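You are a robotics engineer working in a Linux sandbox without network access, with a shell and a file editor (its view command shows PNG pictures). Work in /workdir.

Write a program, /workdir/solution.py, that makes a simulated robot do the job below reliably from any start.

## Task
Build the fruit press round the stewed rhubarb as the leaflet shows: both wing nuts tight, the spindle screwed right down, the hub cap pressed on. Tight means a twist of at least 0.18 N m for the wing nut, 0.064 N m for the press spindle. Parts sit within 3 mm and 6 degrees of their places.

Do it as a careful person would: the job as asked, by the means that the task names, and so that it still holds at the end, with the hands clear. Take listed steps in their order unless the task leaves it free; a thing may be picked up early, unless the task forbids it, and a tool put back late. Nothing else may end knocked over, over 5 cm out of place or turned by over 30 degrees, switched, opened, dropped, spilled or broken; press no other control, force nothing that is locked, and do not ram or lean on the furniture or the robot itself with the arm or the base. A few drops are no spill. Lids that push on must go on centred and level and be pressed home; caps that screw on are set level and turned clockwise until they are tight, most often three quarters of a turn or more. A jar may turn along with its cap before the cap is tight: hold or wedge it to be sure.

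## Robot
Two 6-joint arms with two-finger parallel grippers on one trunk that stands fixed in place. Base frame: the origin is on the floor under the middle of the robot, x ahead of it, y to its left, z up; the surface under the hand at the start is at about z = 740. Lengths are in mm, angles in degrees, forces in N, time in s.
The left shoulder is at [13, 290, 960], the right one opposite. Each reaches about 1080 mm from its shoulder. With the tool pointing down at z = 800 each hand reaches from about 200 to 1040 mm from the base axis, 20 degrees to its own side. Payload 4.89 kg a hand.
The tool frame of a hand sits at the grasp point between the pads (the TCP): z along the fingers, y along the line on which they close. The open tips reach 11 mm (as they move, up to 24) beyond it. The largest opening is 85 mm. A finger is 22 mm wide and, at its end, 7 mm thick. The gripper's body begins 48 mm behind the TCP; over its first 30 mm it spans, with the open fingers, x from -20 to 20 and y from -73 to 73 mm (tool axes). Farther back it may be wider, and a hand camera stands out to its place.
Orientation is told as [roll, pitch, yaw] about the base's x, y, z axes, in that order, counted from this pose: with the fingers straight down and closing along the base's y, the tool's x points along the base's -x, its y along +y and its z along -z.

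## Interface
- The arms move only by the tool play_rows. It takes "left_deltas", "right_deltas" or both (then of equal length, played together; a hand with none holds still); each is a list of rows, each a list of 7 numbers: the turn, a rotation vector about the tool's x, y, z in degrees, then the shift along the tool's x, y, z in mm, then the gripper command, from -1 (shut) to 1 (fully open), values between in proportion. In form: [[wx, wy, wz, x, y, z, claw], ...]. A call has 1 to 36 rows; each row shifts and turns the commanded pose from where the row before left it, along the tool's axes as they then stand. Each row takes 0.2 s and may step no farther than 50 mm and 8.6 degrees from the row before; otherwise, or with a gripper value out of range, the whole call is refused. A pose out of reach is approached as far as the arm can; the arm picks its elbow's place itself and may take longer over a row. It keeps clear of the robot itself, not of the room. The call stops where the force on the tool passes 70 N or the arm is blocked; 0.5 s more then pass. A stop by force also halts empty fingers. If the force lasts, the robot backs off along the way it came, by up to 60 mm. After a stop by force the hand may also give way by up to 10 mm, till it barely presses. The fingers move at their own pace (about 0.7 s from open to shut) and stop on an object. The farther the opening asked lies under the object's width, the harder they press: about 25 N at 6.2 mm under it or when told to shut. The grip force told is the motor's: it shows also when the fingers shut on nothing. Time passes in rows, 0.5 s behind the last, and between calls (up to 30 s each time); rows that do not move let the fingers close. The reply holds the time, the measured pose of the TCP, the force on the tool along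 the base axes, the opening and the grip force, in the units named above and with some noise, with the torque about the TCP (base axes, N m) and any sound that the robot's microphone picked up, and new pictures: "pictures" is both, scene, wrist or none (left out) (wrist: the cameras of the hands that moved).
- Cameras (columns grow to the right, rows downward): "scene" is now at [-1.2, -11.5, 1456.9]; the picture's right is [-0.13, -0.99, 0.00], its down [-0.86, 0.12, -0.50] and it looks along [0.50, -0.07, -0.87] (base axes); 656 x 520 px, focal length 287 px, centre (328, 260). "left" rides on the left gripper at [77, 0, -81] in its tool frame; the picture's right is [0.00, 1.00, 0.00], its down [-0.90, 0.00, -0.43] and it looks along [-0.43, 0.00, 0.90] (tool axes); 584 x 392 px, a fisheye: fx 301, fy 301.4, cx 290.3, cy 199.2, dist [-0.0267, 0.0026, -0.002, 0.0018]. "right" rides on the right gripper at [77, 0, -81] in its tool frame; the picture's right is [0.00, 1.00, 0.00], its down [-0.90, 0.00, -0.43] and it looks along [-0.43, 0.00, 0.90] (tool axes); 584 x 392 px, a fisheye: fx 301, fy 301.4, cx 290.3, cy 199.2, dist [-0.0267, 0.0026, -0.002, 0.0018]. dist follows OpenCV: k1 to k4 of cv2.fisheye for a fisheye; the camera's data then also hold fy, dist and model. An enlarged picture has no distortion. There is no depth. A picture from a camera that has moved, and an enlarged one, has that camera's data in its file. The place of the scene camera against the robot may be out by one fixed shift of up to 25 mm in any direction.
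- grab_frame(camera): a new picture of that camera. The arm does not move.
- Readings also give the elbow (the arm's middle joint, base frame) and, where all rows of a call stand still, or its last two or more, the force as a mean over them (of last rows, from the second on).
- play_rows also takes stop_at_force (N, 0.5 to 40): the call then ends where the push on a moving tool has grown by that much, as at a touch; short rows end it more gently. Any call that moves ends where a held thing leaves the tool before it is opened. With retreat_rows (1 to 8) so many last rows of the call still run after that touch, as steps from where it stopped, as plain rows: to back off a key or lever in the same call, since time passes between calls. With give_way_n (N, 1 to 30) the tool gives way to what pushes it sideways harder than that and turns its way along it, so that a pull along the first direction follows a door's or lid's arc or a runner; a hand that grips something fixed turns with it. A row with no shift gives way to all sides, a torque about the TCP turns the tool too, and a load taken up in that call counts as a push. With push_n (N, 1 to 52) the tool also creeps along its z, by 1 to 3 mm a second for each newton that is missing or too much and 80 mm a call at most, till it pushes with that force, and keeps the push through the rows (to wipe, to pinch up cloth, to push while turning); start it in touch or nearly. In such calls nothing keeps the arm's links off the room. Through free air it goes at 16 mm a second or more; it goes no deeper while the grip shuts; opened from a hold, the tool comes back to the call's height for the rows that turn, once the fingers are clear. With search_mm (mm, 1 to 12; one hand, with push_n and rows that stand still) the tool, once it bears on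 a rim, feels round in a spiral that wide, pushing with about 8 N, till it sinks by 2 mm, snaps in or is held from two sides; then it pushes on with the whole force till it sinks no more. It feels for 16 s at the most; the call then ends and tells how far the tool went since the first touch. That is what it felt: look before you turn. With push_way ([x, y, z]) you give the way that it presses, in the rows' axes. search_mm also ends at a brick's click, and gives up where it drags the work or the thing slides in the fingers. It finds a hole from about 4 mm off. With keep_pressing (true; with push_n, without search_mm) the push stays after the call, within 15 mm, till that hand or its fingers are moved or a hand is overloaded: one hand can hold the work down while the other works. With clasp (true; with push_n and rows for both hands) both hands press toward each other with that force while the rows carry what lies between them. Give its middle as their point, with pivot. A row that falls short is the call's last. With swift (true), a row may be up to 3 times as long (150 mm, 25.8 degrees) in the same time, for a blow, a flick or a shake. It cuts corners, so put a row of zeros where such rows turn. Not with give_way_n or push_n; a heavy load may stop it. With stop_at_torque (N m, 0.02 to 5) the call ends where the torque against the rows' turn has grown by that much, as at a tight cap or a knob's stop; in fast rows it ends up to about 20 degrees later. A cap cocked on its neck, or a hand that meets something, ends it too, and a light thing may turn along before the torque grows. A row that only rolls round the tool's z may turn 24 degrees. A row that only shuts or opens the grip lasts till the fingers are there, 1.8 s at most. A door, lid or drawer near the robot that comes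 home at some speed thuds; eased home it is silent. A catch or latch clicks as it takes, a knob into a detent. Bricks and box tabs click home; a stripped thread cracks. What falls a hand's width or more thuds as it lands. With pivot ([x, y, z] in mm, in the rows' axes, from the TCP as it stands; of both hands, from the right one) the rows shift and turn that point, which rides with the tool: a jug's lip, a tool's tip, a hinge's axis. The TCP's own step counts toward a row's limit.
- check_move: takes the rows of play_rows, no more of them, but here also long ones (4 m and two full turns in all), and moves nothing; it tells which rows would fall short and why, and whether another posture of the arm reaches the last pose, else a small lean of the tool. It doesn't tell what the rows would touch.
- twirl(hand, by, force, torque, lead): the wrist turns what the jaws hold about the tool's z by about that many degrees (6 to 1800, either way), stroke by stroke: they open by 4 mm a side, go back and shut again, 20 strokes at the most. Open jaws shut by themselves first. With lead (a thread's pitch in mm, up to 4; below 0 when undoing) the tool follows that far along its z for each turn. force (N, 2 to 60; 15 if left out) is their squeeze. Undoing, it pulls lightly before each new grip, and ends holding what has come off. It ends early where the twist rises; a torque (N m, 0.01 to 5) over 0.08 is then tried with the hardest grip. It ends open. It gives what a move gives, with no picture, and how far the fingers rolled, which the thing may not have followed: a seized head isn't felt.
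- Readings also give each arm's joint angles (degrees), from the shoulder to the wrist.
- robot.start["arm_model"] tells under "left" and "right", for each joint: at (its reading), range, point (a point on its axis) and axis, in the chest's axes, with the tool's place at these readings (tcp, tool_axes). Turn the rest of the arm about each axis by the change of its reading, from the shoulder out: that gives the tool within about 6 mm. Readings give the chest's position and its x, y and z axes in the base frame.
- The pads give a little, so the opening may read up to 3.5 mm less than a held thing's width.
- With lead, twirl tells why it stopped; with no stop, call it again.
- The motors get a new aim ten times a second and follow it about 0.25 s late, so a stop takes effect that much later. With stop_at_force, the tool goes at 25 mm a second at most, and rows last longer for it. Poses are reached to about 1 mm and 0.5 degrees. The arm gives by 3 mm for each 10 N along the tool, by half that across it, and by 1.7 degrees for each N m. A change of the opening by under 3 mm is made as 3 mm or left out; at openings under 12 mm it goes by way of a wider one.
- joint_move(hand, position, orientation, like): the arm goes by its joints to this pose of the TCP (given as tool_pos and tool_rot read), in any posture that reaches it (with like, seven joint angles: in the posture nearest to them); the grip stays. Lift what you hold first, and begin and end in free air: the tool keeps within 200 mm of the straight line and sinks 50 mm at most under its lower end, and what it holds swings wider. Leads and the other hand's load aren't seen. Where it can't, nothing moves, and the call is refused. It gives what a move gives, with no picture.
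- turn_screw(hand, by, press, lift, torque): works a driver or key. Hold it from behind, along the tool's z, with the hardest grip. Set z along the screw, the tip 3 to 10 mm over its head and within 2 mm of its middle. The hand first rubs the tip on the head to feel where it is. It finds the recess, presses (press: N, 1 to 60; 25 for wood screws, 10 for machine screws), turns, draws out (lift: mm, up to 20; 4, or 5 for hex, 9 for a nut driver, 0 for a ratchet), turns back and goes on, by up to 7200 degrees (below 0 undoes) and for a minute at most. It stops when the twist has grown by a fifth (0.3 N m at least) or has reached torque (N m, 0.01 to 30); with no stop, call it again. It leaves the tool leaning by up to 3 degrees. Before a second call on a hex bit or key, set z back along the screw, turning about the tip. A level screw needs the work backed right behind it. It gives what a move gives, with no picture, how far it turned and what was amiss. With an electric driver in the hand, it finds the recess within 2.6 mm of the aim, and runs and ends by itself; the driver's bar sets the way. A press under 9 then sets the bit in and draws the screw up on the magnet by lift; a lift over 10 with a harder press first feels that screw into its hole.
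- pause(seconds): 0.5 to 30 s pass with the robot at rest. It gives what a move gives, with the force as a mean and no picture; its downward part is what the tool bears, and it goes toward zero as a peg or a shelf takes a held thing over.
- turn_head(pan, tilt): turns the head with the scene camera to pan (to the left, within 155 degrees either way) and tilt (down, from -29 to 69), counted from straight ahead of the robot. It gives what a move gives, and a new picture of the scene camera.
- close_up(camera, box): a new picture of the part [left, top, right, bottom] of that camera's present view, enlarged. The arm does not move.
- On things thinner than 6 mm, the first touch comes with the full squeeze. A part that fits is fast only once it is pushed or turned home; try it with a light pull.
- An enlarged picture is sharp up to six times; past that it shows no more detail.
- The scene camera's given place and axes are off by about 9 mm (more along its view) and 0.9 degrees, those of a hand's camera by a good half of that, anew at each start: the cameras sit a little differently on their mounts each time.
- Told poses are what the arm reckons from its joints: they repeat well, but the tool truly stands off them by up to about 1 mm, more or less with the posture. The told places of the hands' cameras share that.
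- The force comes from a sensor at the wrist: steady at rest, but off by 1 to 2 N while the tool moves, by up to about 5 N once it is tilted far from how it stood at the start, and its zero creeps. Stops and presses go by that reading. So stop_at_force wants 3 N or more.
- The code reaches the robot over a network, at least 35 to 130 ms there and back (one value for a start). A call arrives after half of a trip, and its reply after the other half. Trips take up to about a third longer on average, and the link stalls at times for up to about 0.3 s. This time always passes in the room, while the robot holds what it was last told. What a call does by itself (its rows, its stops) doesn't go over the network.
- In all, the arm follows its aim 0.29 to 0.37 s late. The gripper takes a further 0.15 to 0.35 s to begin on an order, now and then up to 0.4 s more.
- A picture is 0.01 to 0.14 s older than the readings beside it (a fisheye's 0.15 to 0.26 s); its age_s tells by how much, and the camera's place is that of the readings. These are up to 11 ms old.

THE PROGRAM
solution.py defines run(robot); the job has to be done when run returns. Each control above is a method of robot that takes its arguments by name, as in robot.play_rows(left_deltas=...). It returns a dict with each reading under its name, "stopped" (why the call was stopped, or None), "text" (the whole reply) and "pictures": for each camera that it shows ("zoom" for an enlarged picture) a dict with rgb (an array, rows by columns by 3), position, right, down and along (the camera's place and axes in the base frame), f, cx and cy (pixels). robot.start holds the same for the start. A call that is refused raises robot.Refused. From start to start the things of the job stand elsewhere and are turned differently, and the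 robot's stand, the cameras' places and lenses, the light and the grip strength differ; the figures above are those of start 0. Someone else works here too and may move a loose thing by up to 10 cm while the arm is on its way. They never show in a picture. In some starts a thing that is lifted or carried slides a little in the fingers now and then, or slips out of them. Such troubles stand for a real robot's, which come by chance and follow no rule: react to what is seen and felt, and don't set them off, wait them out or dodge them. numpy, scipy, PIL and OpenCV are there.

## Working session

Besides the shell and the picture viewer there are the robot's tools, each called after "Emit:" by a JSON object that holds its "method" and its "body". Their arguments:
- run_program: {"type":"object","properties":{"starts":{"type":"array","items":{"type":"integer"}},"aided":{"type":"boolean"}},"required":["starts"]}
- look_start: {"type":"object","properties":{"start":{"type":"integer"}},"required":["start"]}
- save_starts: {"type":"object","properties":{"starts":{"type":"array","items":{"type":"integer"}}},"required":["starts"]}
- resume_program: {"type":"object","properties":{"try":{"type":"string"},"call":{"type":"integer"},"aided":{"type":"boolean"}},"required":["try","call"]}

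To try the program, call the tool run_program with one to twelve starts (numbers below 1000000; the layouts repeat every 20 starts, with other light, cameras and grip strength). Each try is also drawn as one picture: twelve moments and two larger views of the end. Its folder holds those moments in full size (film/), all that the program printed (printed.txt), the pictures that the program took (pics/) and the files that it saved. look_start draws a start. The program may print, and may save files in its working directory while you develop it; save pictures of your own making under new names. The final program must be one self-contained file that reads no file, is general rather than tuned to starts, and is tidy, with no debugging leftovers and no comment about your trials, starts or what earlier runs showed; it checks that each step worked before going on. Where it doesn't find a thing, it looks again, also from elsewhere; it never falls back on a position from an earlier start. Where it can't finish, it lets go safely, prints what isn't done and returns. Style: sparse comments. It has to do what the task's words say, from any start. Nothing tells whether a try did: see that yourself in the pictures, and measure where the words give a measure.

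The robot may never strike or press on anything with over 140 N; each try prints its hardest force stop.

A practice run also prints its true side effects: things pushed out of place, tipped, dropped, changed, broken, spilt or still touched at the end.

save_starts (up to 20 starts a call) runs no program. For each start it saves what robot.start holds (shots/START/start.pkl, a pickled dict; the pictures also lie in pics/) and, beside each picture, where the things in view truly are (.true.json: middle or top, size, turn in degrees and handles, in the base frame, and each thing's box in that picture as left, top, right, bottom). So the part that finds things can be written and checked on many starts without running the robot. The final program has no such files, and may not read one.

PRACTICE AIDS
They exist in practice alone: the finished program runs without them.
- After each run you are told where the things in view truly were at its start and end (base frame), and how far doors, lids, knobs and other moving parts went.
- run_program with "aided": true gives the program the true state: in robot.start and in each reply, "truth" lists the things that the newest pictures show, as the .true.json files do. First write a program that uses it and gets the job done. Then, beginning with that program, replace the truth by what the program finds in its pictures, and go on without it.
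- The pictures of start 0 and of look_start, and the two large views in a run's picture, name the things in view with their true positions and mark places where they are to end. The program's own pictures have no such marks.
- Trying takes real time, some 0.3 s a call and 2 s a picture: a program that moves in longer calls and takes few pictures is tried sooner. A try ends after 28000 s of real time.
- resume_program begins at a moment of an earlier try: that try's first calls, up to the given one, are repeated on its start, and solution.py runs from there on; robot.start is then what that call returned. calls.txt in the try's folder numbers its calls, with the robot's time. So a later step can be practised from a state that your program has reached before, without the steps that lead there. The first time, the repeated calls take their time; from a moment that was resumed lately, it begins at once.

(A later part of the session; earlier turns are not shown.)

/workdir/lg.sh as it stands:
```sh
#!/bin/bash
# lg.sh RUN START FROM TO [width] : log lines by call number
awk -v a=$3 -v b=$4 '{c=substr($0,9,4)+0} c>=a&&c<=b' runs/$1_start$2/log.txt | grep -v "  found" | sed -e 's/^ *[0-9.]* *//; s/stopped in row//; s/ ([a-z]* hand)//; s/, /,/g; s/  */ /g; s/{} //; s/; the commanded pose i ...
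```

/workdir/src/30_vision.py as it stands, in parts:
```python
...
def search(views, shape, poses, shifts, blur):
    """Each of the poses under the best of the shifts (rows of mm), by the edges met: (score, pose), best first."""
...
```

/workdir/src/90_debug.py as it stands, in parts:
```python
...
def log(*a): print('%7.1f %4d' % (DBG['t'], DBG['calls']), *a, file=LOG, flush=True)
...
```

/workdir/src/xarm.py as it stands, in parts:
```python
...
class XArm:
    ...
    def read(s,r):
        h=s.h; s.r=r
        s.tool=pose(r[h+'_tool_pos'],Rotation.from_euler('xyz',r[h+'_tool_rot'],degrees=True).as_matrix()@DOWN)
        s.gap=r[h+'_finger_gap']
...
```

```bash
cd /workdir && ./lg.sh 020 126 158 200 165; echo; ./lg.sh 020 129 160 176 165; echo;  ./lg.sh 020 133 160 176 165
```

```text
158 inspect half-round board 0.92 [585.4 375.3 749.4] tilt 0.2 yaw 0.1 moved 1.1 1.4 miss 377.6 -73.1 90.0 roll 0
158 - pick left
158 plan left pinch [ 0. 20. 23.] facing 1 lean 0 depth 7 aside 0 half-round board [585.3 395.3 790.2] tilt 180.0 yaw 0.1
160 . l 13 [586.3,395.2,853.1] [-0.1,-0.1,-179.9] F [0.1,-0.1,-0.1] T [0.01,0.04,-0.01] gap 22.1 0.1 
161 . l 6 [585.6,395.2,812.9] [-0.1,-0.1,-179.9] F [-0.2,0.3,0.2] T [-0.03,0.01,-0.02] gap 22.1 0.0 
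162 last look 0.90 [585.3 375.5 749.7] tilt 0.1 yaw 0.2 moved 0.2 0.1
163 . l 3 [585.7,395.2,810.1] [-0.1,-0.1,-179.9] F [-0.2,0.3,-0.1] T [-0.04,0.0,-0.03] gap 22.1 0.1 
164 . l 5 {force: 3.5} [585.0,395.3,790.4] [-0.1,-0.1,-179.9] F [-0.3,0.4,0.3] T [-0.03,-0.02,-0.02] gap 22.1 0.0 
165 . l 1 [584.8,395.3,790.4] [-0.1,0.4,-179.9] F [-1.0,0.3,1.0] T [-0.11,0.08,-0.03] gap 14.1 40.9 
166 . l 5 [584.6,395.4,814.9] [-0.1,0.4,-179.9] F [0.1,0.1,-0.9] T [0.01,0.01,0.0] gap 14.1 41.1 
167 hold 0.85 shift [-0.1 -0. 0.4] turn [ 0.2 0. -0.3] gap 14.1
167 - put left
169 . l 36 [584.8,395.4,974.8] [-0.2,0.6,-179.9] F [-0.5,0.3,0.4] T [-0.03,-0.02,-0.01] gap 0.0 33.2 STOP 5: the held thing left the tool
170 . l 1 [584.9,395.5,974.4] [-0.1,0.4,-179.9] F [-0.3,0.1,-0.1] T [-0.01,-0.02,0.0] gap 0.0 32.4 
170 TROUBLE in put : 5: the held thing left the tool
170 - recover left
171 . l 1 [584.9,395.5,974.4] [-0.1,0.4,-179.9] F [-0.2,0.2,-0.2] T [-0.02,0.0,0.0] gap 22.1 0.0 
173 . l 9 [549.7,399.0,1061.0] [-0.2,25.6,-180.0] F [0.6,0.2,0.2] T [-0.06,0.11,-0.03] gap 84.8 0.0 
176 . l 27 [550.2,389.9,1060.9] [-0.1,-9.5,15.0] F [0.1,0.5,-0.4] T [-0.07,0.03,-0.05] gap 84.8 0.0 
179 . l 9 [624.0,403.2,976.1] [-0.2,25.3,14.8] F [-0.1,0.2,-0.2] T [-0.02,0.01,0.0] gap 84.8 0.0 
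180 . l 7 [623.9,403.1,876.7] [-0.2,25.3,14.8] F [-0.3,-0.1,-0.1] T [0.03,0.01,-0.01] gap 84.8 0.1 
183 . l 9 [556.5,385.1,875.7] [0.1,-9.8,14.9] F [0.4,0.4,0.4] T [-0.07,0.06,0.0] gap 84.8 0.1 
184 inspect half-round board 0.89 [591.7 370.1 749. ] tilt 0.4 yaw 2.4 moved 184.4 2.0 miss 374.5 -73.7 87.8 roll 0
184 - pick left
184 plan left pinch [ 0. 20. 23.] facing 0 lean 0 depth 7 aside 0 half-round board [590.8 390.1 790.2] tilt 180.0 yaw -177.6
186 . l 7 [591.3,390.6,853.7] [0.1,-0.2,2.4] F [-0.3,0.3,0.1] T [-0.06,-0.03,-0.01] gap 22.1 0.1 
187 . l 6 [591.3,390.6,813.7] [0.1,-0.2,2.4] F [0.2,0.1,-0.3] T [-0.02,0.05,-0.02] gap 22.1 0.1 
188 last look 0.88 [591.6 370.2 749.6] tilt 0.0 yaw 2.5 moved 0.1 0.1
189 . l 3 [591.0,390.6,809.9] [0.1,-0.2,2.4] F [-0.4,0.3,-0.1] T [-0.04,-0.04,0.01] gap 22.1 0.2 
190 . l 5 {force: 3.5} [590.3,389.5,790.0] [0.1,0.4,2.4] F [0.3,0.2,0.5] T [-0.03,0.07,0.0] gap 22.1 0.1 
191 . l 1 [590.2,389.5,790.0] [0.1,0.4,2.4] F [0.0,0.2,0.2] T [-0.04,0.02,0.0] gap 14.1 41.1 
192 . l 5 [590.2,389.5,814.6] [0.1,0.4,2.4] F [-0.1,0.0,-0.8] T [-0.02,0.0,-0.05] gap 14.1 41.0 
193 hold 0.87 shift [-0.2 0.2 0.1] turn [ 0.5 -0.1 -0.3] gap 14.1
193 - put left
195 . l 19 [590.9,390.3,974.9] [0.1,0.2,2.4] F [-0.3,-0.1,-0.3] T [0.02,-0.04,-0.04] gap 0.0 33.2 STOP 5: the held thing left the tool
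196 . l 1 [590.9,390.2,975.3] [0.1,0.4,2.4] F [-0.1,0.0,-0.1] T [0.01,0.0,-0.03] gap 0.0 32.8 
196 TROUBLE in put : 5: the held thing left the tool
196 - recover left
197 . l 1 [590.9,390.2,975.3] [0.1,0.4,2.4] F [-0.4,0.2,-0.2] T [-0.01,-0.04,-0.03] gap 22.1 0.0 
199 . l 20 [581.8,360.5,1062.5] [0.0,25.6,-105.0] F [0.2,1.2,-0.3] T [-0.11,0.05,-0.04] gap 84.8 0.2 

160 last look 0.94 [534.9 243.8 749. ] tilt 0.1 yaw -170.9 moved 0.3 0.1
161 . l 3 [538.0,224.1,809.3] [0.0,0.0,8.8] F [0.9,1.2,0.0] T [-0.17,0.12,0.02] gap 22.0 0.0 
162 . l 5 {force: 3.5} [537.6,224.5,789.1] [0.0,0.0,9.4] F [1.1,0.7,-0.2] T [-0.11,0.14,0.02] gap 22.0 0.1 
163 . l 1 [537.5,224.6,789.1] [0.0,0.0,9.3] F [1.0,0.8,-0.2] T [-0.1,0.11,0.0] gap 14.0 30.8 
164 . l 5 [537.8,224.3,814.2] [0.0,0.0,9.4] F [0.4,0.8,-1.3] T [-0.12,0.05,0.0] gap 14.0 31.0 
165 hold 0.84 shift [-0.2 -0.3 0. ] turn [-0.3 -0.2 -0.1] gap 14.0
165 - put left
167 . l 19 [502.0,110.2,905.1] [0.2,0.1,-21.1] F [0.4,0.2,0.2] T [-0.04,0.06,0.0] gap 0.0 24.5 STOP 8: the held thing left the tool
168 . l 1 [502.0,110.3,905.1] [0.0,0.1,-21.0] F [0.4,0.6,0.2] T [-0.1,0.05,0.01] gap 0.0 24.6 
168 TROUBLE in put : 8: the held thing left the tool
168 - recover left
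169 . l 1 [502.0,110.3,905.1] [0.0,0.1,-21.0] F [0.5,0.5,0.3] T [-0.08,0.06,0.01] gap 22.0 0.0 
171 . l 15 [525.7,131.0,992.8] [0.3,25.4,44.9] F [0.0,-0.9,-0.3] T [0.08,-0.03,0.0] gap 85.3 0.0 
174 . l 12 [501.2,70.7,992.1] [-0.1,-9.7,89.7] F [0.1,1.5,-0.4] T [-0.21,0.0,-0.01] gap 85.3 0.0 

160 last look 0.90 [583. 324. 749.6] tilt 0.1 yaw 38.2 moved 0.4 0.1
161 . l 3 [570.1,339.9,810.3] [-0.2,0.1,38.3] F [-0.6,0.3,-0.3] T [-0.03,-0.09,0.01] gap 21.4 0.0 
162 . l 6 {force: 3.5} [570.3,339.0,789.5] [0.2,-0.1,37.8] F [-0.8,0.8,-0.1] T [-0.1,-0.11,0.02] gap 21.4 0.0 
163 . l 1 [570.2,339.0,789.6] [0.2,-0.1,37.8] F [-1.1,0.7,0.0] T [-0.08,-0.18,0.02] gap 13.9 29.1 
164 . l 5 [570.2,339.0,814.6] [0.2,-0.1,37.8] F [-1.0,0.9,-1.9] T [-0.12,-0.15,0.0] gap 13.9 28.3 
165 hold 0.78 shift [-0. 0. 0.3] turn [-0.6 -0.7 0.2] gap 13.9
165 - put left
167 . l 15 [530.6,133.8,904.8] [-0.2,-0.2,66.5] F [-0.2,0.9,-1.3] T [-0.12,-0.03,0.0] gap 0.0 23.4 STOP 9: the held thing left the tool
168 . l 1 [530.6,133.8,904.8] [-0.3,0.0,66.4] F [-0.5,1.0,-0.9] T [-0.14,-0.07,0.01] gap 0.0 23.5 
168 TROUBLE in put : 9: the held thing left the tool
168 - recover left
169 . l 1 [530.6,133.7,904.9] [-0.3,0.0,66.4] F [-0.5,1.0,-0.9] T [-0.14,-0.08,0.0] gap 22.1 0.0 
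171 . l 9 [536.6,169.1,992.8] [-0.1,25.2,75.1] F [-0.7,0.6,-1.4] T [-0.17,-0.1,0.03] gap 85.1 0.2 
174 . l 11 [502.0,109.5,992.1] [0.1,-9.7,45.2] F [0.0,0.8,-0.4] T [-0.1,0.0,0.0] gap 85.1 0.0 
175 inspect half-round board 0.28 [573. 193.9 749.9] tilt 1.5 yaw 40.0 moved 134.9 26.5 miss 262.3 -72.3 50.1 roll 1
175 SURVEY
```

```bash
cd /workdir && ./lg.sh 020 137 98 125 165 | grep -v "^[0-9]* - "; for s in 120 123 125 126 127 128 129 133 134 135 137 138; do awk -v s=$s '/=== STEP/{st=$5} /search_mm/{printf "%s:%s ", s, st}' runs/020_start$s/log.txt; done; echo; for s in 101 102 104 110 111 112 114 116 119; do awk -v s=$s '/=== STEP/{st=$5} /search_mm/{printf "%s:%s ", s, st}' runs/019_start$s/log.txt; done
```

```text
98 . l 3 [584.9,190.9,855.1] [-0.2,-0.5,59.9] F [-0.1,-0.2,-0.3] T [0.03,-0.01,0.03] gap 13.7 0.0 
99 . l 8 {force: 3.5} [585.1,190.9,825.5] [-0.2,-0.1,60.3] F [-0.4,-0.1,0.0] T [0.02,-0.06,0.02] gap 13.7 0.1 
100 . l 1 [585.1,190.8,825.6] [-0.2,-0.1,60.4] F [-0.1,-1.0,0.3] T [0.05,-0.04,0.05] gap 8.1 40.9 
101 . l 5 [584.6,191.4,850.0] [0.2,-0.1,60.3] F [-0.2,0.1,-5.1] T [0.12,0.18,0.01] gap 8.1 41.1 
102 hold 0.77 shift [-0. 0.1 1.6] turn [-0.3 -0.2 -0.1] gap 8.1
104 . l 23 [444.9,-34.6,1052.6] [-0.3,0.4,60.4] F [0.2,0.2,-5.2] T [0.11,0.24,0.01] gap 6.4 41.0 
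105 . l 11 [445.1,-34.9,893.0] [-0.3,0.4,60.4] F [0.1,-0.3,-5.3] T [0.17,0.22,0.03] gap 6.4 40.6 
106 hold 0.43 shift [-0.3 0.3 0.4] turn [ 0. 0. -0.5] gap 6.4
107 . l 3 [445.1,-34.6,885.7] [-0.3,0.4,60.4] F [0.0,-0.4,-4.9] T [0.18,0.22,0.02] gap 6.4 40.4 
108 . l 3 [445.9,-34.5,881.0] [-0.5,0.5,59.6] F [-0.1,-0.6,-4.7] T [0.2,0.21,0.03] gap 6.4 40.7 
109 . l 9 {force: 12.0} [446.0,-34.5,858.6] [-0.7,0.1,59.5] F [0.1,-0.4,-1.9] T [0.2,0.0,0.0] gap 6.4 40.5 STOP 9: the force on the tool changed by as much as was as
110 . l 2 {push_n: 10,search_mm: 4,push_way: [-0.001745328365898309,0.012216982227695534,0.9999238466874083]} [439.8,-34.4,858.6] [-1.1,1.3,63.2] F [1.1,-8.1,2.0] T 
111 . l 3 {force: 12.0} [440.1,-34.5,858.6] [-1.0,1.2,63.1] F [0.9,-3.4,-0.7] T [-0.05,0.02,-0.02] gap 6.4 40.5 STOP 3: the force on the tool changed by as much as w
111 TROUBLE in lower : the basket does not go down
112 . l 5 [439.4,-32.9,883.0] [-0.5,0.7,63.1] F [-0.2,-0.2,-5.0] T [0.15,0.19,0.01] gap 6.4 40.7 
114 . l 22 [566.1,169.7,1067.8] [0.1,-0.8,79.7] F [-0.5,-0.5,-5.0] T [0.1,0.16,0.01] gap 6.4 40.3 
115 . l 3 [563.7,170.2,1066.0] [-0.4,0.4,79.7] F [-0.1,-0.4,-5.1] T [0.09,0.22,0.03] gap 6.4 40.9 
116 . l 13 [563.0,169.0,845.8] [-0.4,0.4,79.7] F [-0.4,0.2,-4.9] T [0.02,0.17,0.03] gap 6.4 41.1 
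117 hold 0.39 shift [-0.2 0.1 0. ] turn [ 0. -0.2 0.2] gap 6.4
118 . l 3 [564.1,170.1,843.8] [-0.2,0.7,80.0] F [-0.2,-0.5,-5.3] T [0.11,0.21,0.02] gap 6.4 40.9 
119 . l 6 {force: 4} [564.4,169.9,830.6] [-0.4,0.6,80.1] F [-0.5,-0.5,-2.7] T [0.13,0.03,0.0] gap 6.4 41.0 STOP 6: the force on the tool changed by as much as was as
120 . l 1 [564.4,170.0,830.6] [-0.4,0.6,80.0] F [-0.3,-0.3,0.0] T [0.05,-0.05,0.02] gap 14.0 0.1 
121 . l 5 [563.9,170.2,865.4] [-0.4,0.6,80.0] F [-0.4,-0.2,-0.5] T [0.02,-0.06,0.02] gap 14.0 0.0 
123 . l 8 [615.7,196.0,916.9] [0.4,25.6,90.3] F [-1.1,-0.2,0.5] T [0.03,-0.17,0.08] gap 85.2 0.1 
125:9 126:8 128:9 129:9 135:9 135:11 137:1 137:9 
110:9 111:11 112:9 114:9 116:9 119:9 
```

```bash
cd /workdir && python3 - <<'E'
import glob,re
# closing stages of lying-nut picks
for d in sorted(glob.glob('runs/019_start*')+glob.glob('runs/020_start*')):
    L=[l[13:] for l in open(d+'/log.txt').read().split('\n')]
    last=None
    for i,b in enumerate(L):
        m=re.match(r'inspect wing nut (\S+) \[(.*?)\] tilt (\S+) .* roll (\S+)',b)
        if m: last=(float(m.group(3)),m.group(4),float(m.group(2).split()[2]))
        if b.startswith('inspect') and not m: last=None
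        if b.startswith('last look') and last and 80<last[0]<100 and L[i-1].startswith('plan') and '17.]' in L[i-1]:
            o=[]
            for c in L[i+2:i+9]:
                m=re.search(r'\. . (\d+) (\{.*?\}) \[(.*?)\] \[.*?\] F \[(.*?)\] T \[.*?\] gap (\S+) (\S+)(.*)',c)
                if not m or float(m.group(3).split(',')[2])>last[2]+28: break
                o.append('z%.1f F%.0f %s/%.0f%s'%(float(m.group(3).split(',')[2])-(749 if last[2]>753 else 740),float(m.group(4).split(',')[2]),m.group(5),float(m.group(6)),'S' if 'STOP' in m.group(7) else ''))
            print(d[-3:],'r'+last[1],' | '.join(o[:5]))
E
```

```text
(no output)
```

```bash
cd /workdir && wc -l src/*
```

```text
   260 src/10_geometry.py
    95 src/15_arm.py
   182 src/20_parts.py
   210 src/30_vision.py
    92 src/35_detect.py
    28 src/36_scene.py
   184 src/40_bench.py
   248 src/50_arm.py
   217 src/55_plan.py
   541 src/60_job.py
   122 src/90_debug.py
    55 src/explib.py
    57 src/xarm.py
  2291 total
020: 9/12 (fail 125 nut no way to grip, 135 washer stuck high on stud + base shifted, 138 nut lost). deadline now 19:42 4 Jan
```

```bash
cd /workdir && sed -n 1,420p src/60_job.py
```

```text
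# ---------------------------------------------------------------- the job

ATTEMPTS = 20


class Job:
    def __init__(self, robot):
        self.robot, self.bench = robot, Bench()
        self.arms = {hand: Arm(robot, hand, self.bench) for hand in SIDE}
        self.arm = self.arms['left']
        self.surveys = 0
        self.done = 0

    def build(self):
        self.get_bearings()
        self.survey()
        self.assemble()

    def assemble(self):
        while self.done < len(STEPS):
            self.fit_part(STEPS[self.done])
            self.done += 1

    def use(self, hand):
        """That arm, with the other one out of the way."""
        if self.arm.hand != hand:
            self.arm.park()
            self.arm = self.arms[hand]
        return self.arm

    @property
    def both(self):
        return sorted(self.arms.values(), key=lambda arm: arm is not self.arm)

    def arm_for(self, p):
        along = apply(inv(self.bench.base.T), p)[0]
        return self.use('left' if along < -130 else 'right' if along > 60 else self.arm.hand)

    # ------------------------------------------------------------ finding things

    def get_bearings(self):
        for arm in self.arms.values():
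            arm.park()
        self.furnish(*self.overview())
        for hand in SIDE:
            self.calibrate_camera(self.use(hand))

    def furnish(self, base, mat, leaflet):
        bench = self.bench
        bench.base, bench.mat = Thing(BASE, base), Thing(MAT, mat)
        bench.base.fitted = True
        bench.things.append(bench.base)
        bench.floor.append(bench.mat)
        behind = [slab((-520, -100), (200, 420), (-9, 60), mat), slab((-1500, 1500), (420, 600), (-9, 1000), mat)]
        bench.room += [Thing(EASEL, leaflet), *behind]
        bench.unseen = [slab((-600, 600), (-220, 260), (-9, 100), mat)]

    def overview(self):
        """The poses of base, mat and leaflet, as the scene camera tells them."""
        for pan, tilt in (None, None), (0, 58), (-20, 52), (20, 52), (0, 42):
            reply = self.robot.turn_head(pan=pan, tilt=tilt) if tilt else self.robot.grab_frame(camera='scene')
            view = View(reply['pictures']['scene'], np.eye(4), np.eye(4))
            share, base = find_base(view)
            if share > 0.45:
                share, mat = find_mat(view, base)
                if share > 0.45:
                    level = (TABLE_HEIGHT + MAT_THICKNESS - base[2, 3]) * UP
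                    leaflet = shifted(find_leaflet(view, mat)[1], level)
                    return shifted(base, level), flat(*mat[:2, 3], (base[:3, 3] + level)[2], yaw_of(mat)), leaflet
        raise Trouble('the base of the press is not in sight')

    def calibrate_camera(self, arm):
        """Learns from looks at the base how the hand's camera sits, and where the base is for this arm."""
        bench, s, views = self.bench, -SIDE[arm.hand], []
        T = bench.base.T
        sights = [((0, 0, 40), 270, 0, 0, 360), ((0, 0, 60), 270, -60, 10, 330), ((0, 0, 60), 270, 75, 20, 330),
                  ((-POST, 0, 150), 190, 30, 35, 150), ((POST, 0, 150), 190, -30, 35, 150)]
        for point, distance, yaw, tilt, size in sights:
            p = apply(T, point)
            arm.visit(p, distance, (tilt, tilt - 15), s * yaw)
            views.append(arm.look(p, size))
            if len(views) == 1:
                T = search(views, BASE.shape, [T @ spun(a) for a in range(-4, 5, 2)], grid(42, 3), 3)[0][1]
                T = fit(views, BASE.shape, T, np.array([20, 20, 2, 0.1, 0.1, 5]), (6, 4, 3, 2))[1]
        sight = [BASE.shape, T, views]
        calibrate(arm.mount, [sight], (8, 8, 6, 6, 4, 4, 3, 2.5, 1.6, 1), 20)
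        sight[1][2, 3] = self.feel_plate(sight[1]) - PLATE_TOP
        calibrate(arm.mount, [sight], (2.5, 1.6, 1, 0.7, 0.6), 0.001)
        if support(views, BASE.shape, sight[1]) < 0.4:
            raise Trouble('the base of the press is not made out')
        arm.base = sight[1]
        level = flat(*arm.base[:3, 3], yaw_of(arm.base))
        change = level @ inv(flat(*bench.base.T[:3, 3], yaw_of(bench.base.T)))
        bench.base.T = level
        for thing in [bench.mat] + bench.room[1:] + bench.unseen:
            thing.T = change @ thing.T

    def feel_plate(self, base):
        """The height of the base's plate, by touch."""
        arm, opening = self.arm, 30
        middle = apply(base, (0, 0, PLATE_TOP))
        choices = np.array([backed(pose(middle, rot('z', a) @ DOWN), reach_of_tips(opening)) for a in range(0, 360, 15)])
        gaps = np.min([arm.gaps(backed(choices, back), opening, [Thing(POSTS, base)]) for back in (0, 25, 50)], 0)
        cost = np.where(within_reach(arm.hand, choices) & (gaps > 12), arm.travel(choices) - 5 * gaps, np.inf)
        for T in choices[np.argsort(cost)[:min(np.isfinite(cost).sum(), 3)]]:
            if arm.move(backed(T, 45), opening, [T]):
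                arm.trim(backed(T, 15))
                short = arm.touch(backed(T, -8), 3.5, 2.5)
                tips = apply(arm.tool, [(x, y, reach_of_tips(opening)) for x in (-11, 11) for y in (-22, 22)])
                arm.glide(backed(T, 45))
                if abs(short - 8) < 6:
                    return tips[:, 2].min()
        return middle[2]

    def survey(self):
        """Looks over the whole table and finds all loose things anew, each time from other places."""
        bench, views = self.bench, []
        aside, tilt = [((0, 0), 0), ((90, -50), -15), ((-70, 50), 15), ((160, 0), 0)][self.surveys % 4]
        self.surveys += 1
        stations = [('right', 60), ('right', 350), ('left', -270)]
        for hand, x in sorted(stations, key=lambda station: station[0] != self.arm.hand):
            for y in (-24, 146) if x != 350 else (146, -24):
                arm, p = self.use(hand), apply(bench.mat.T, (x + np.sign(x) * aside[0], y + aside[1], 0))
                arm.visit(p, 320, (tilt, tilt - 15, tilt + 15), 0)
                views.append(arm.look(p, 420))
        bench.take_stock(views)

    def close_looks(self, thing):
        arm, p, reach = self.arm_for(thing.middle), thing.middle, thing.shape.reach
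        views = []
        for tilts in (0, -12, 15), (35, -38, -52):
            arm.visit(p, 165 + reach, tilts, seen=thing)
            views.append(arm.look(p, 2 * reach + 45))
        return among(views, self.bench.others(thing))

    def inspect(self, thing):
        """Fits the thing's pose to two close looks, and tells whether they bear it out."""
        for _ in range(2):
            views, expected = self.close_looks(thing), thing.middle
            share, thing.T = self.bench.identify(views, thing)
            if share < 0.3 or np.linalg.norm(thing.middle - expected) < (22 if share > 0.8 else 8):
                break
        for other in self.bench.neighbours(thing, 22):
            part, T = fit(among(views, self.bench.others(other)), other.shape, other.T, np.array([2, 2, 1, 1, 1, 2.0]))
            other.T = T if part > 0.55 else other.T
        return share > thing.kind.sure

    def locate(self, kind, thing):
        """That thing, or else another loose one of its kind, seen from near."""
        bench = self.bench
        for _ in range(5):
            if thing not in bench.things:
                loose = [other for other in bench.all_of(kind) if not other.fitted]
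                thing = min(loose, key=lambda other: np.linalg.norm(other.middle - bench.base.middle), default=None)
            if thing:
                if self.inspect(thing):
                    return thing
                bench.mistakes.append((kind, thing.T[:3, 3]))
            self.survey()
        raise Trouble(f'the {kind.name} is not in sight')

    # ------------------------------------------------------------ one step of the leaflet

    def fit_part(self, step):
        thing, problem = None, None
        for _ in range(ATTEMPTS):
            try:
                thing = self.locate(step.kind, thing)
                if not self.in_place(thing, step):
                    self.bring(thing, step)
                elif self.finish(thing, step):
                    thing.fitted = True
                    return
            except Trouble as trouble:
                problem = trouble
                self.recover()
        raise Trouble(problem or f'the {step.kind.name} does not sit right')

    def bring(self, thing, step):
        """Takes the part one move nearer to its place, or else makes it easier to grip."""
        if any(self.clear_away(other) for other in self.bench.lying_on(thing)) or self.press_level(thing):
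            return
        if thing.misses > 1 and self.nudge(thing):
            return
        if self.pick(thing, step, RANKS):
            self.put(step, RANKS)
        elif not (self.clear_away(self.hindrance(thing, step)) or self.nudge(thing)):
            raise Trouble(f'there is no way to grip the {thing.kind.name}')

    def press_level(self, nut):
        """Levels the wings of a nut that lies rolled on its side; tells whether it tried to."""
        arm, again, nut.levelled = self.arm, nut.levelled, False
        if nut.kind is not NUT or again or abs(tilt_of(nut.T) - 90) > 12 or abs(nut.T[2, 0]) < 0.09:
            return False
        T = np.array([Grasp(WING_FACES, facing).at(self.bench.seated(nut)) for facing in (0, 1)])
        cost = working_cost(arm, T, WING_FACES.width, 30, self.bench.obstacles(nut))
        T = T[cost.argmin()]
        if np.isinf(cost.min()) or not arm.move(backed(T, 22), WING_FACES.width, [T]):
            return False
        nut.levelled = True
        self.last_look(nut)
        arm.trim(backed(T, 12))
        arm.touch(backed(T, -3), 3.5, 2.5)
        arm.glide(backed(arm.aim, 25), 5)
        nut.T = turned(nut.T, np.degrees(np.arcsin(nut.T[2, 0])) * np.sign(-nut.T[2, 1]), nut.T[:3, 3], nut.T[:3, 2])
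        return True

    def nudge(self, thing):
        """Slides a small part to where it has more room; tells whether there was a way to."""
        if thing.shape.reach > 30 or thing.bottom > self.bench.level + 3:
            return False
        thing.T = self.bench.seated(thing)
        for arm in self.both:
            for start, end in shoves(arm, thing):
                if self.use(arm.hand).move(shifted(start, 32 * UP), FORK, [start, end]):
                    way, thing.misses = unit(end[:3, 3] - start[:3, 3]), 0
                    self.bench.misgrips.append(start)
                    arm.trim(shifted(start, 25 * UP))
                    if arm.touch(start, 3.5) < 2:
                        arm.touch(end, 8)
                        tips = apply(arm.tool, (0, 0, reach_of_tips(FORK)))
                        thing.T = shifted(thing.T, max(0, (tips - thing.middle) @ way + 19) * way)
                        arm.glide(shifted(arm.aim, -4 * way))
                    arm.glide(shifted(arm.aim, 35 * UP))
                    return True
        return False

    def clear_away(self, thing):
        possible = thing and thing.kind.pinches and self.inspect(thing) and self.pick(thing, None, RANKS[1:])
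        if possible:
            self.put(None, RANKS[1:])
        return possible

    def hindrance(self, thing, step):
        """The loose neighbour without which the part could be gripped, if there is one."""
        bench, things = self.bench, self.bench.things
        try:
            for other in bench.neighbours(thing, 60):
                bench.things = bench.others(other) if other.kind.pinches else bench.things
                if any(plans(self.both, thing, step, RANKS)):
                    return other
        finally:
            bench.things = things

    def in_place(self, thing, step):
        aside, above, turn = step.miss(thing.T, self.arm.base)
        lowest = step.thread.seat - step.place[2, 3] if step.thread else 0
        highest = step.entry if step.kind is CAP else 0
        return aside < 2.2 and lowest - 3 < above < highest + 3 and turn < 4.5

    def finish(self, thing, step):
        if step.thread:
            return self.screw_down(thing, step)
        return self.press_home(thing, step) if step.kind is CAP else True

    def recover(self):
        arm = self.arm
        if arm.held and self.still_holds():
            arm.width = arm.gap
            try:
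                self.lift()
                self.put(None, RANKS[1:])
            except Trouble:
                if arm.held and self.still_holds():
                    self.set_down()
        if arm.opening == SHUT:
            arm.grip(min(OPEN_WIDE, max(arm.gap, arm.width) + SPARE))

    def pick(self, thing, step, ranks):
        """Grips and lifts the part; tells whether there was a way to."""
        thing.T = self.bench.seated(thing)
        for arm, grasp in plans(self.both, thing, step, ranks):
            T, width = grasp.at(thing.T), grasp.pinch.width
            top = apply(inv(T) @ thing.T, thing.shape.corners)[:, 2].min()
            standoff = np.clip(reach_of_tips(width) - top + 8, 20, 45)
            if self.use(arm.hand).move(backed(T, standoff), width + SPARE, [T, shifted(T, 30 * UP)]):
                break
        else:
            return False
        self.last_look(thing)
        T = grasp.at(thing.T)
        arm.trim(backed(T, standoff - 3))
        self.bench.misgrips.append(T)
        thing.misses += 1
        if not (self.reach_round(T, width) and self.close_on(thing, width)):
            arm.glide(backed(arm.aim, 25))
            raise Trouble(f'the fingers missed the {thing.kind.name}')
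        hold = inv(arm.tool) @ thing.T
        arm.held, arm.hold = thing, shifted(hold, (0, -apply(hold, grasp.pinch.middle)[1], 0))
        self.lift()
        self.check_hold()
        if apply(arm.hold, grasp.pinch.middle)[2] - apply(hold, grasp.pinch.middle)[2] > 6:
            self.set_down()
            raise Trouble(f'the {thing.kind.name} slid in the fingers')
        self.bench.misgrips.pop()
        thing.misses = 0
        return True

    def reach_round(self, T, width):
        """Lowers the open fingers to T. Near the ground they feel for it, and leave room for their swing."""
        arm = self.arm
        arm.aim = arm.tool
        if arm.gaps(T[None], width, self.bench.floor)[0] > 1.4:
            return arm.touch(T, 3.5) < 2.5
        if arm.touch(backed(T, -4), 3.5) > 6.5:
            return False
        arm.glide(shifted(arm.aim, (reach_of_tips(width) - reach_of_tips(arm.gap) + 0.4) * UP))
        return True

    def close_on(self, thing, width):
        arm = self.arm
        arm.width = width
        for opening in (width + 3, width - 2.5) if thing.kind is NUT else ():
            arm.grip(opening)
        arm.grip(SHUT)
        if max(width - 4.5, 2) < arm.gap < width + 3.5:
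            return True
        arm.grip(min(OPEN_WIDE, max(arm.gap, width) + SPARE))
        return False

    def last_look(self, thing):
        """Checks, with the fingers just over it, that the thing still lies as it did."""
        views = among([self.arm.look(thing.middle, 2 * thing.shape.reach + 45)], self.bench.others(thing))
        share, T = fit(views, thing.shape, thing.T, np.array([1.5, 1.5, 0.3, 0.5, 0.5, 2]), (2, 1.3, 1, 0.7))
        if share < 0.35 or apart(T, thing.T)[0] > 3:
            raise Trouble(f'the {thing.kind.name} has moved')
        thing.T = T

    def lift(self):
        """Raises the held part straight up till it is clear of its neighbours."""
        arm = self.arm
        heights = np.arange(25, 200, 10)
        T = shifted(np.tile(arm.aim, (len(heights), 1, 1)), heights[:, None] * UP)
        gaps = clearance(spread(T @ arm.hold, arm.held.shape.cloud), 0, self.bench.others(arm.held))
        arm.glide(T[np.argmax(gaps > 12)], 10)

    def still_holds(self):
        arm = self.arm
        if arm.gap < 2:
            arm.held.T, arm.held = arm.tool @ arm.hold, None
        return arm.held is not None

    def check_hold(self):
        """Sees how the part lies in the fingers now."""
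        arm = self.arm
        thing, T = arm.held, arm.tool @ arm.hold
        if not self.still_holds():
            raise Trouble(f'the {thing.kind.name} slipped out')
        if abs(arm.gap - arm.width) > 4.5:
            raise Trouble(f'the {thing.kind.name} has turned in the fingers')
        views = among([arm.look(apply(T, thing.shape.middle), 2 * thing.shape.reach + 45)], self.bench.others(thing))
        axes, pads = arm.tool[:3, :3], apply(arm.tool, (0, 0, reach_of_tips(arm.gap) - 5))
        found = [fit(views, thing.shape, T, np.array([0.5, 0.5, 1.0, 1.5, 3, 1.5]), (1.6, 1.0, 0.7), axes)]
        swung = [turned(T, a, pads, axes[:, 1]) for a in range(-40, 41, 4)]
        for _, T in search(views, thing.shape, swung, np.arange(-6, 20.0)[:, None] * -UP, 0.7)[:2]:
            share, T = fit(views, thing.shape, T, np.array([1.5, 0.5, 1.5, 1.5, 4, 1.5]), (1.6, 1.0, 0.7), axes)
            found.append((share - 0.1, T))
        arm.hold = inv(arm.tool) @ best_of(found)[1]

    def put(self, step, ranks=RANKS):
        """Takes the held part to the best place that this grip allows, and lets it go there."""
        arm = self.arm
        thing = arm.held
        for _ in range(5):
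            hold = arm.hold
            place, T = best_place(arm, thing, step, hold, arm.width, ranks)
            if place is None:
                raise Trouble(f'there is no room to set the {thing.kind.name} down')
            if not arm.move(shifted(T, (place.entry + 16) * UP), onward=[T], pace=0.5 if thing.kind is BASKET else 1):
                raise Trouble(f'there is no way to the place of the {thing.kind.name}')
            self.check_hold()
            if max(apart(hold, arm.hold)) < 4:
                break
        else:
            raise Trouble(f'the {thing.kind.name} keeps shifting in the fingers')
        self.lower(place, T @ hold @ inv(arm.hold))
        if place.step and step.thread:
            self.start_thread(step)
        self.let_go()

    def let_go(self):
        arm = self.arm
        arm.held.T, arm.held = arm.tool @ arm.hold, None
        arm.grip(arm.width + SPARE)
        arm.glide(backed(arm.aim, 35))

    def set_down(self):
        """Lowers what is held onto whatever lies under it."""
        arm = self.arm
        arm.aim = arm.tool
        arm.touch(shifted(arm.aim, (TABLE_HEIGHT - arm.aim[2, 3]) * UP), 4)
        self.let_go()

    def lower(self, place, T):
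        arm = self.arm
        for height in (14,) if np.isinf(place.slack) else (9, 4):
            arm.trim(shifted(T, (place.entry + height) * UP))
        for search_width in (4, 0):
            end = shifted(arm.aim, (T[2, 3] - 6 - arm.aim[2, 3]) * UP)
            short = arm.touch(end, place.push) - 6
            if not self.still_holds():
                raise Trouble('the part slipped out')
            if short < place.slack:
                return
            if search_width and place.entry > 5:
                way = (-UP @ arm.tool[:3, :3]).tolist()
                arm.play(arm.still(2), push_n=10, search_mm=search_width, push_way=way)
                arm.aim = arm.tool
        raise Trouble(f'the {arm.held.kind.name} does not go down')

    # ------------------------------------------------------------ threads and the cap

    def start_thread(self, step):
        """Turns the held part onto its thread, and tries with a light pull that it has caught."""
        arm = self.arm
        axis = apply(arm.aim @ arm.hold, (0, 0, 0))
        path = [turned(arm.aim, -a, axis) for a in np.linspace(0, FIRST_TURN, 37)]
        if arm.play(rows_along(path, SHUT), push_n=5, stop_at_torque=0.15):
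```

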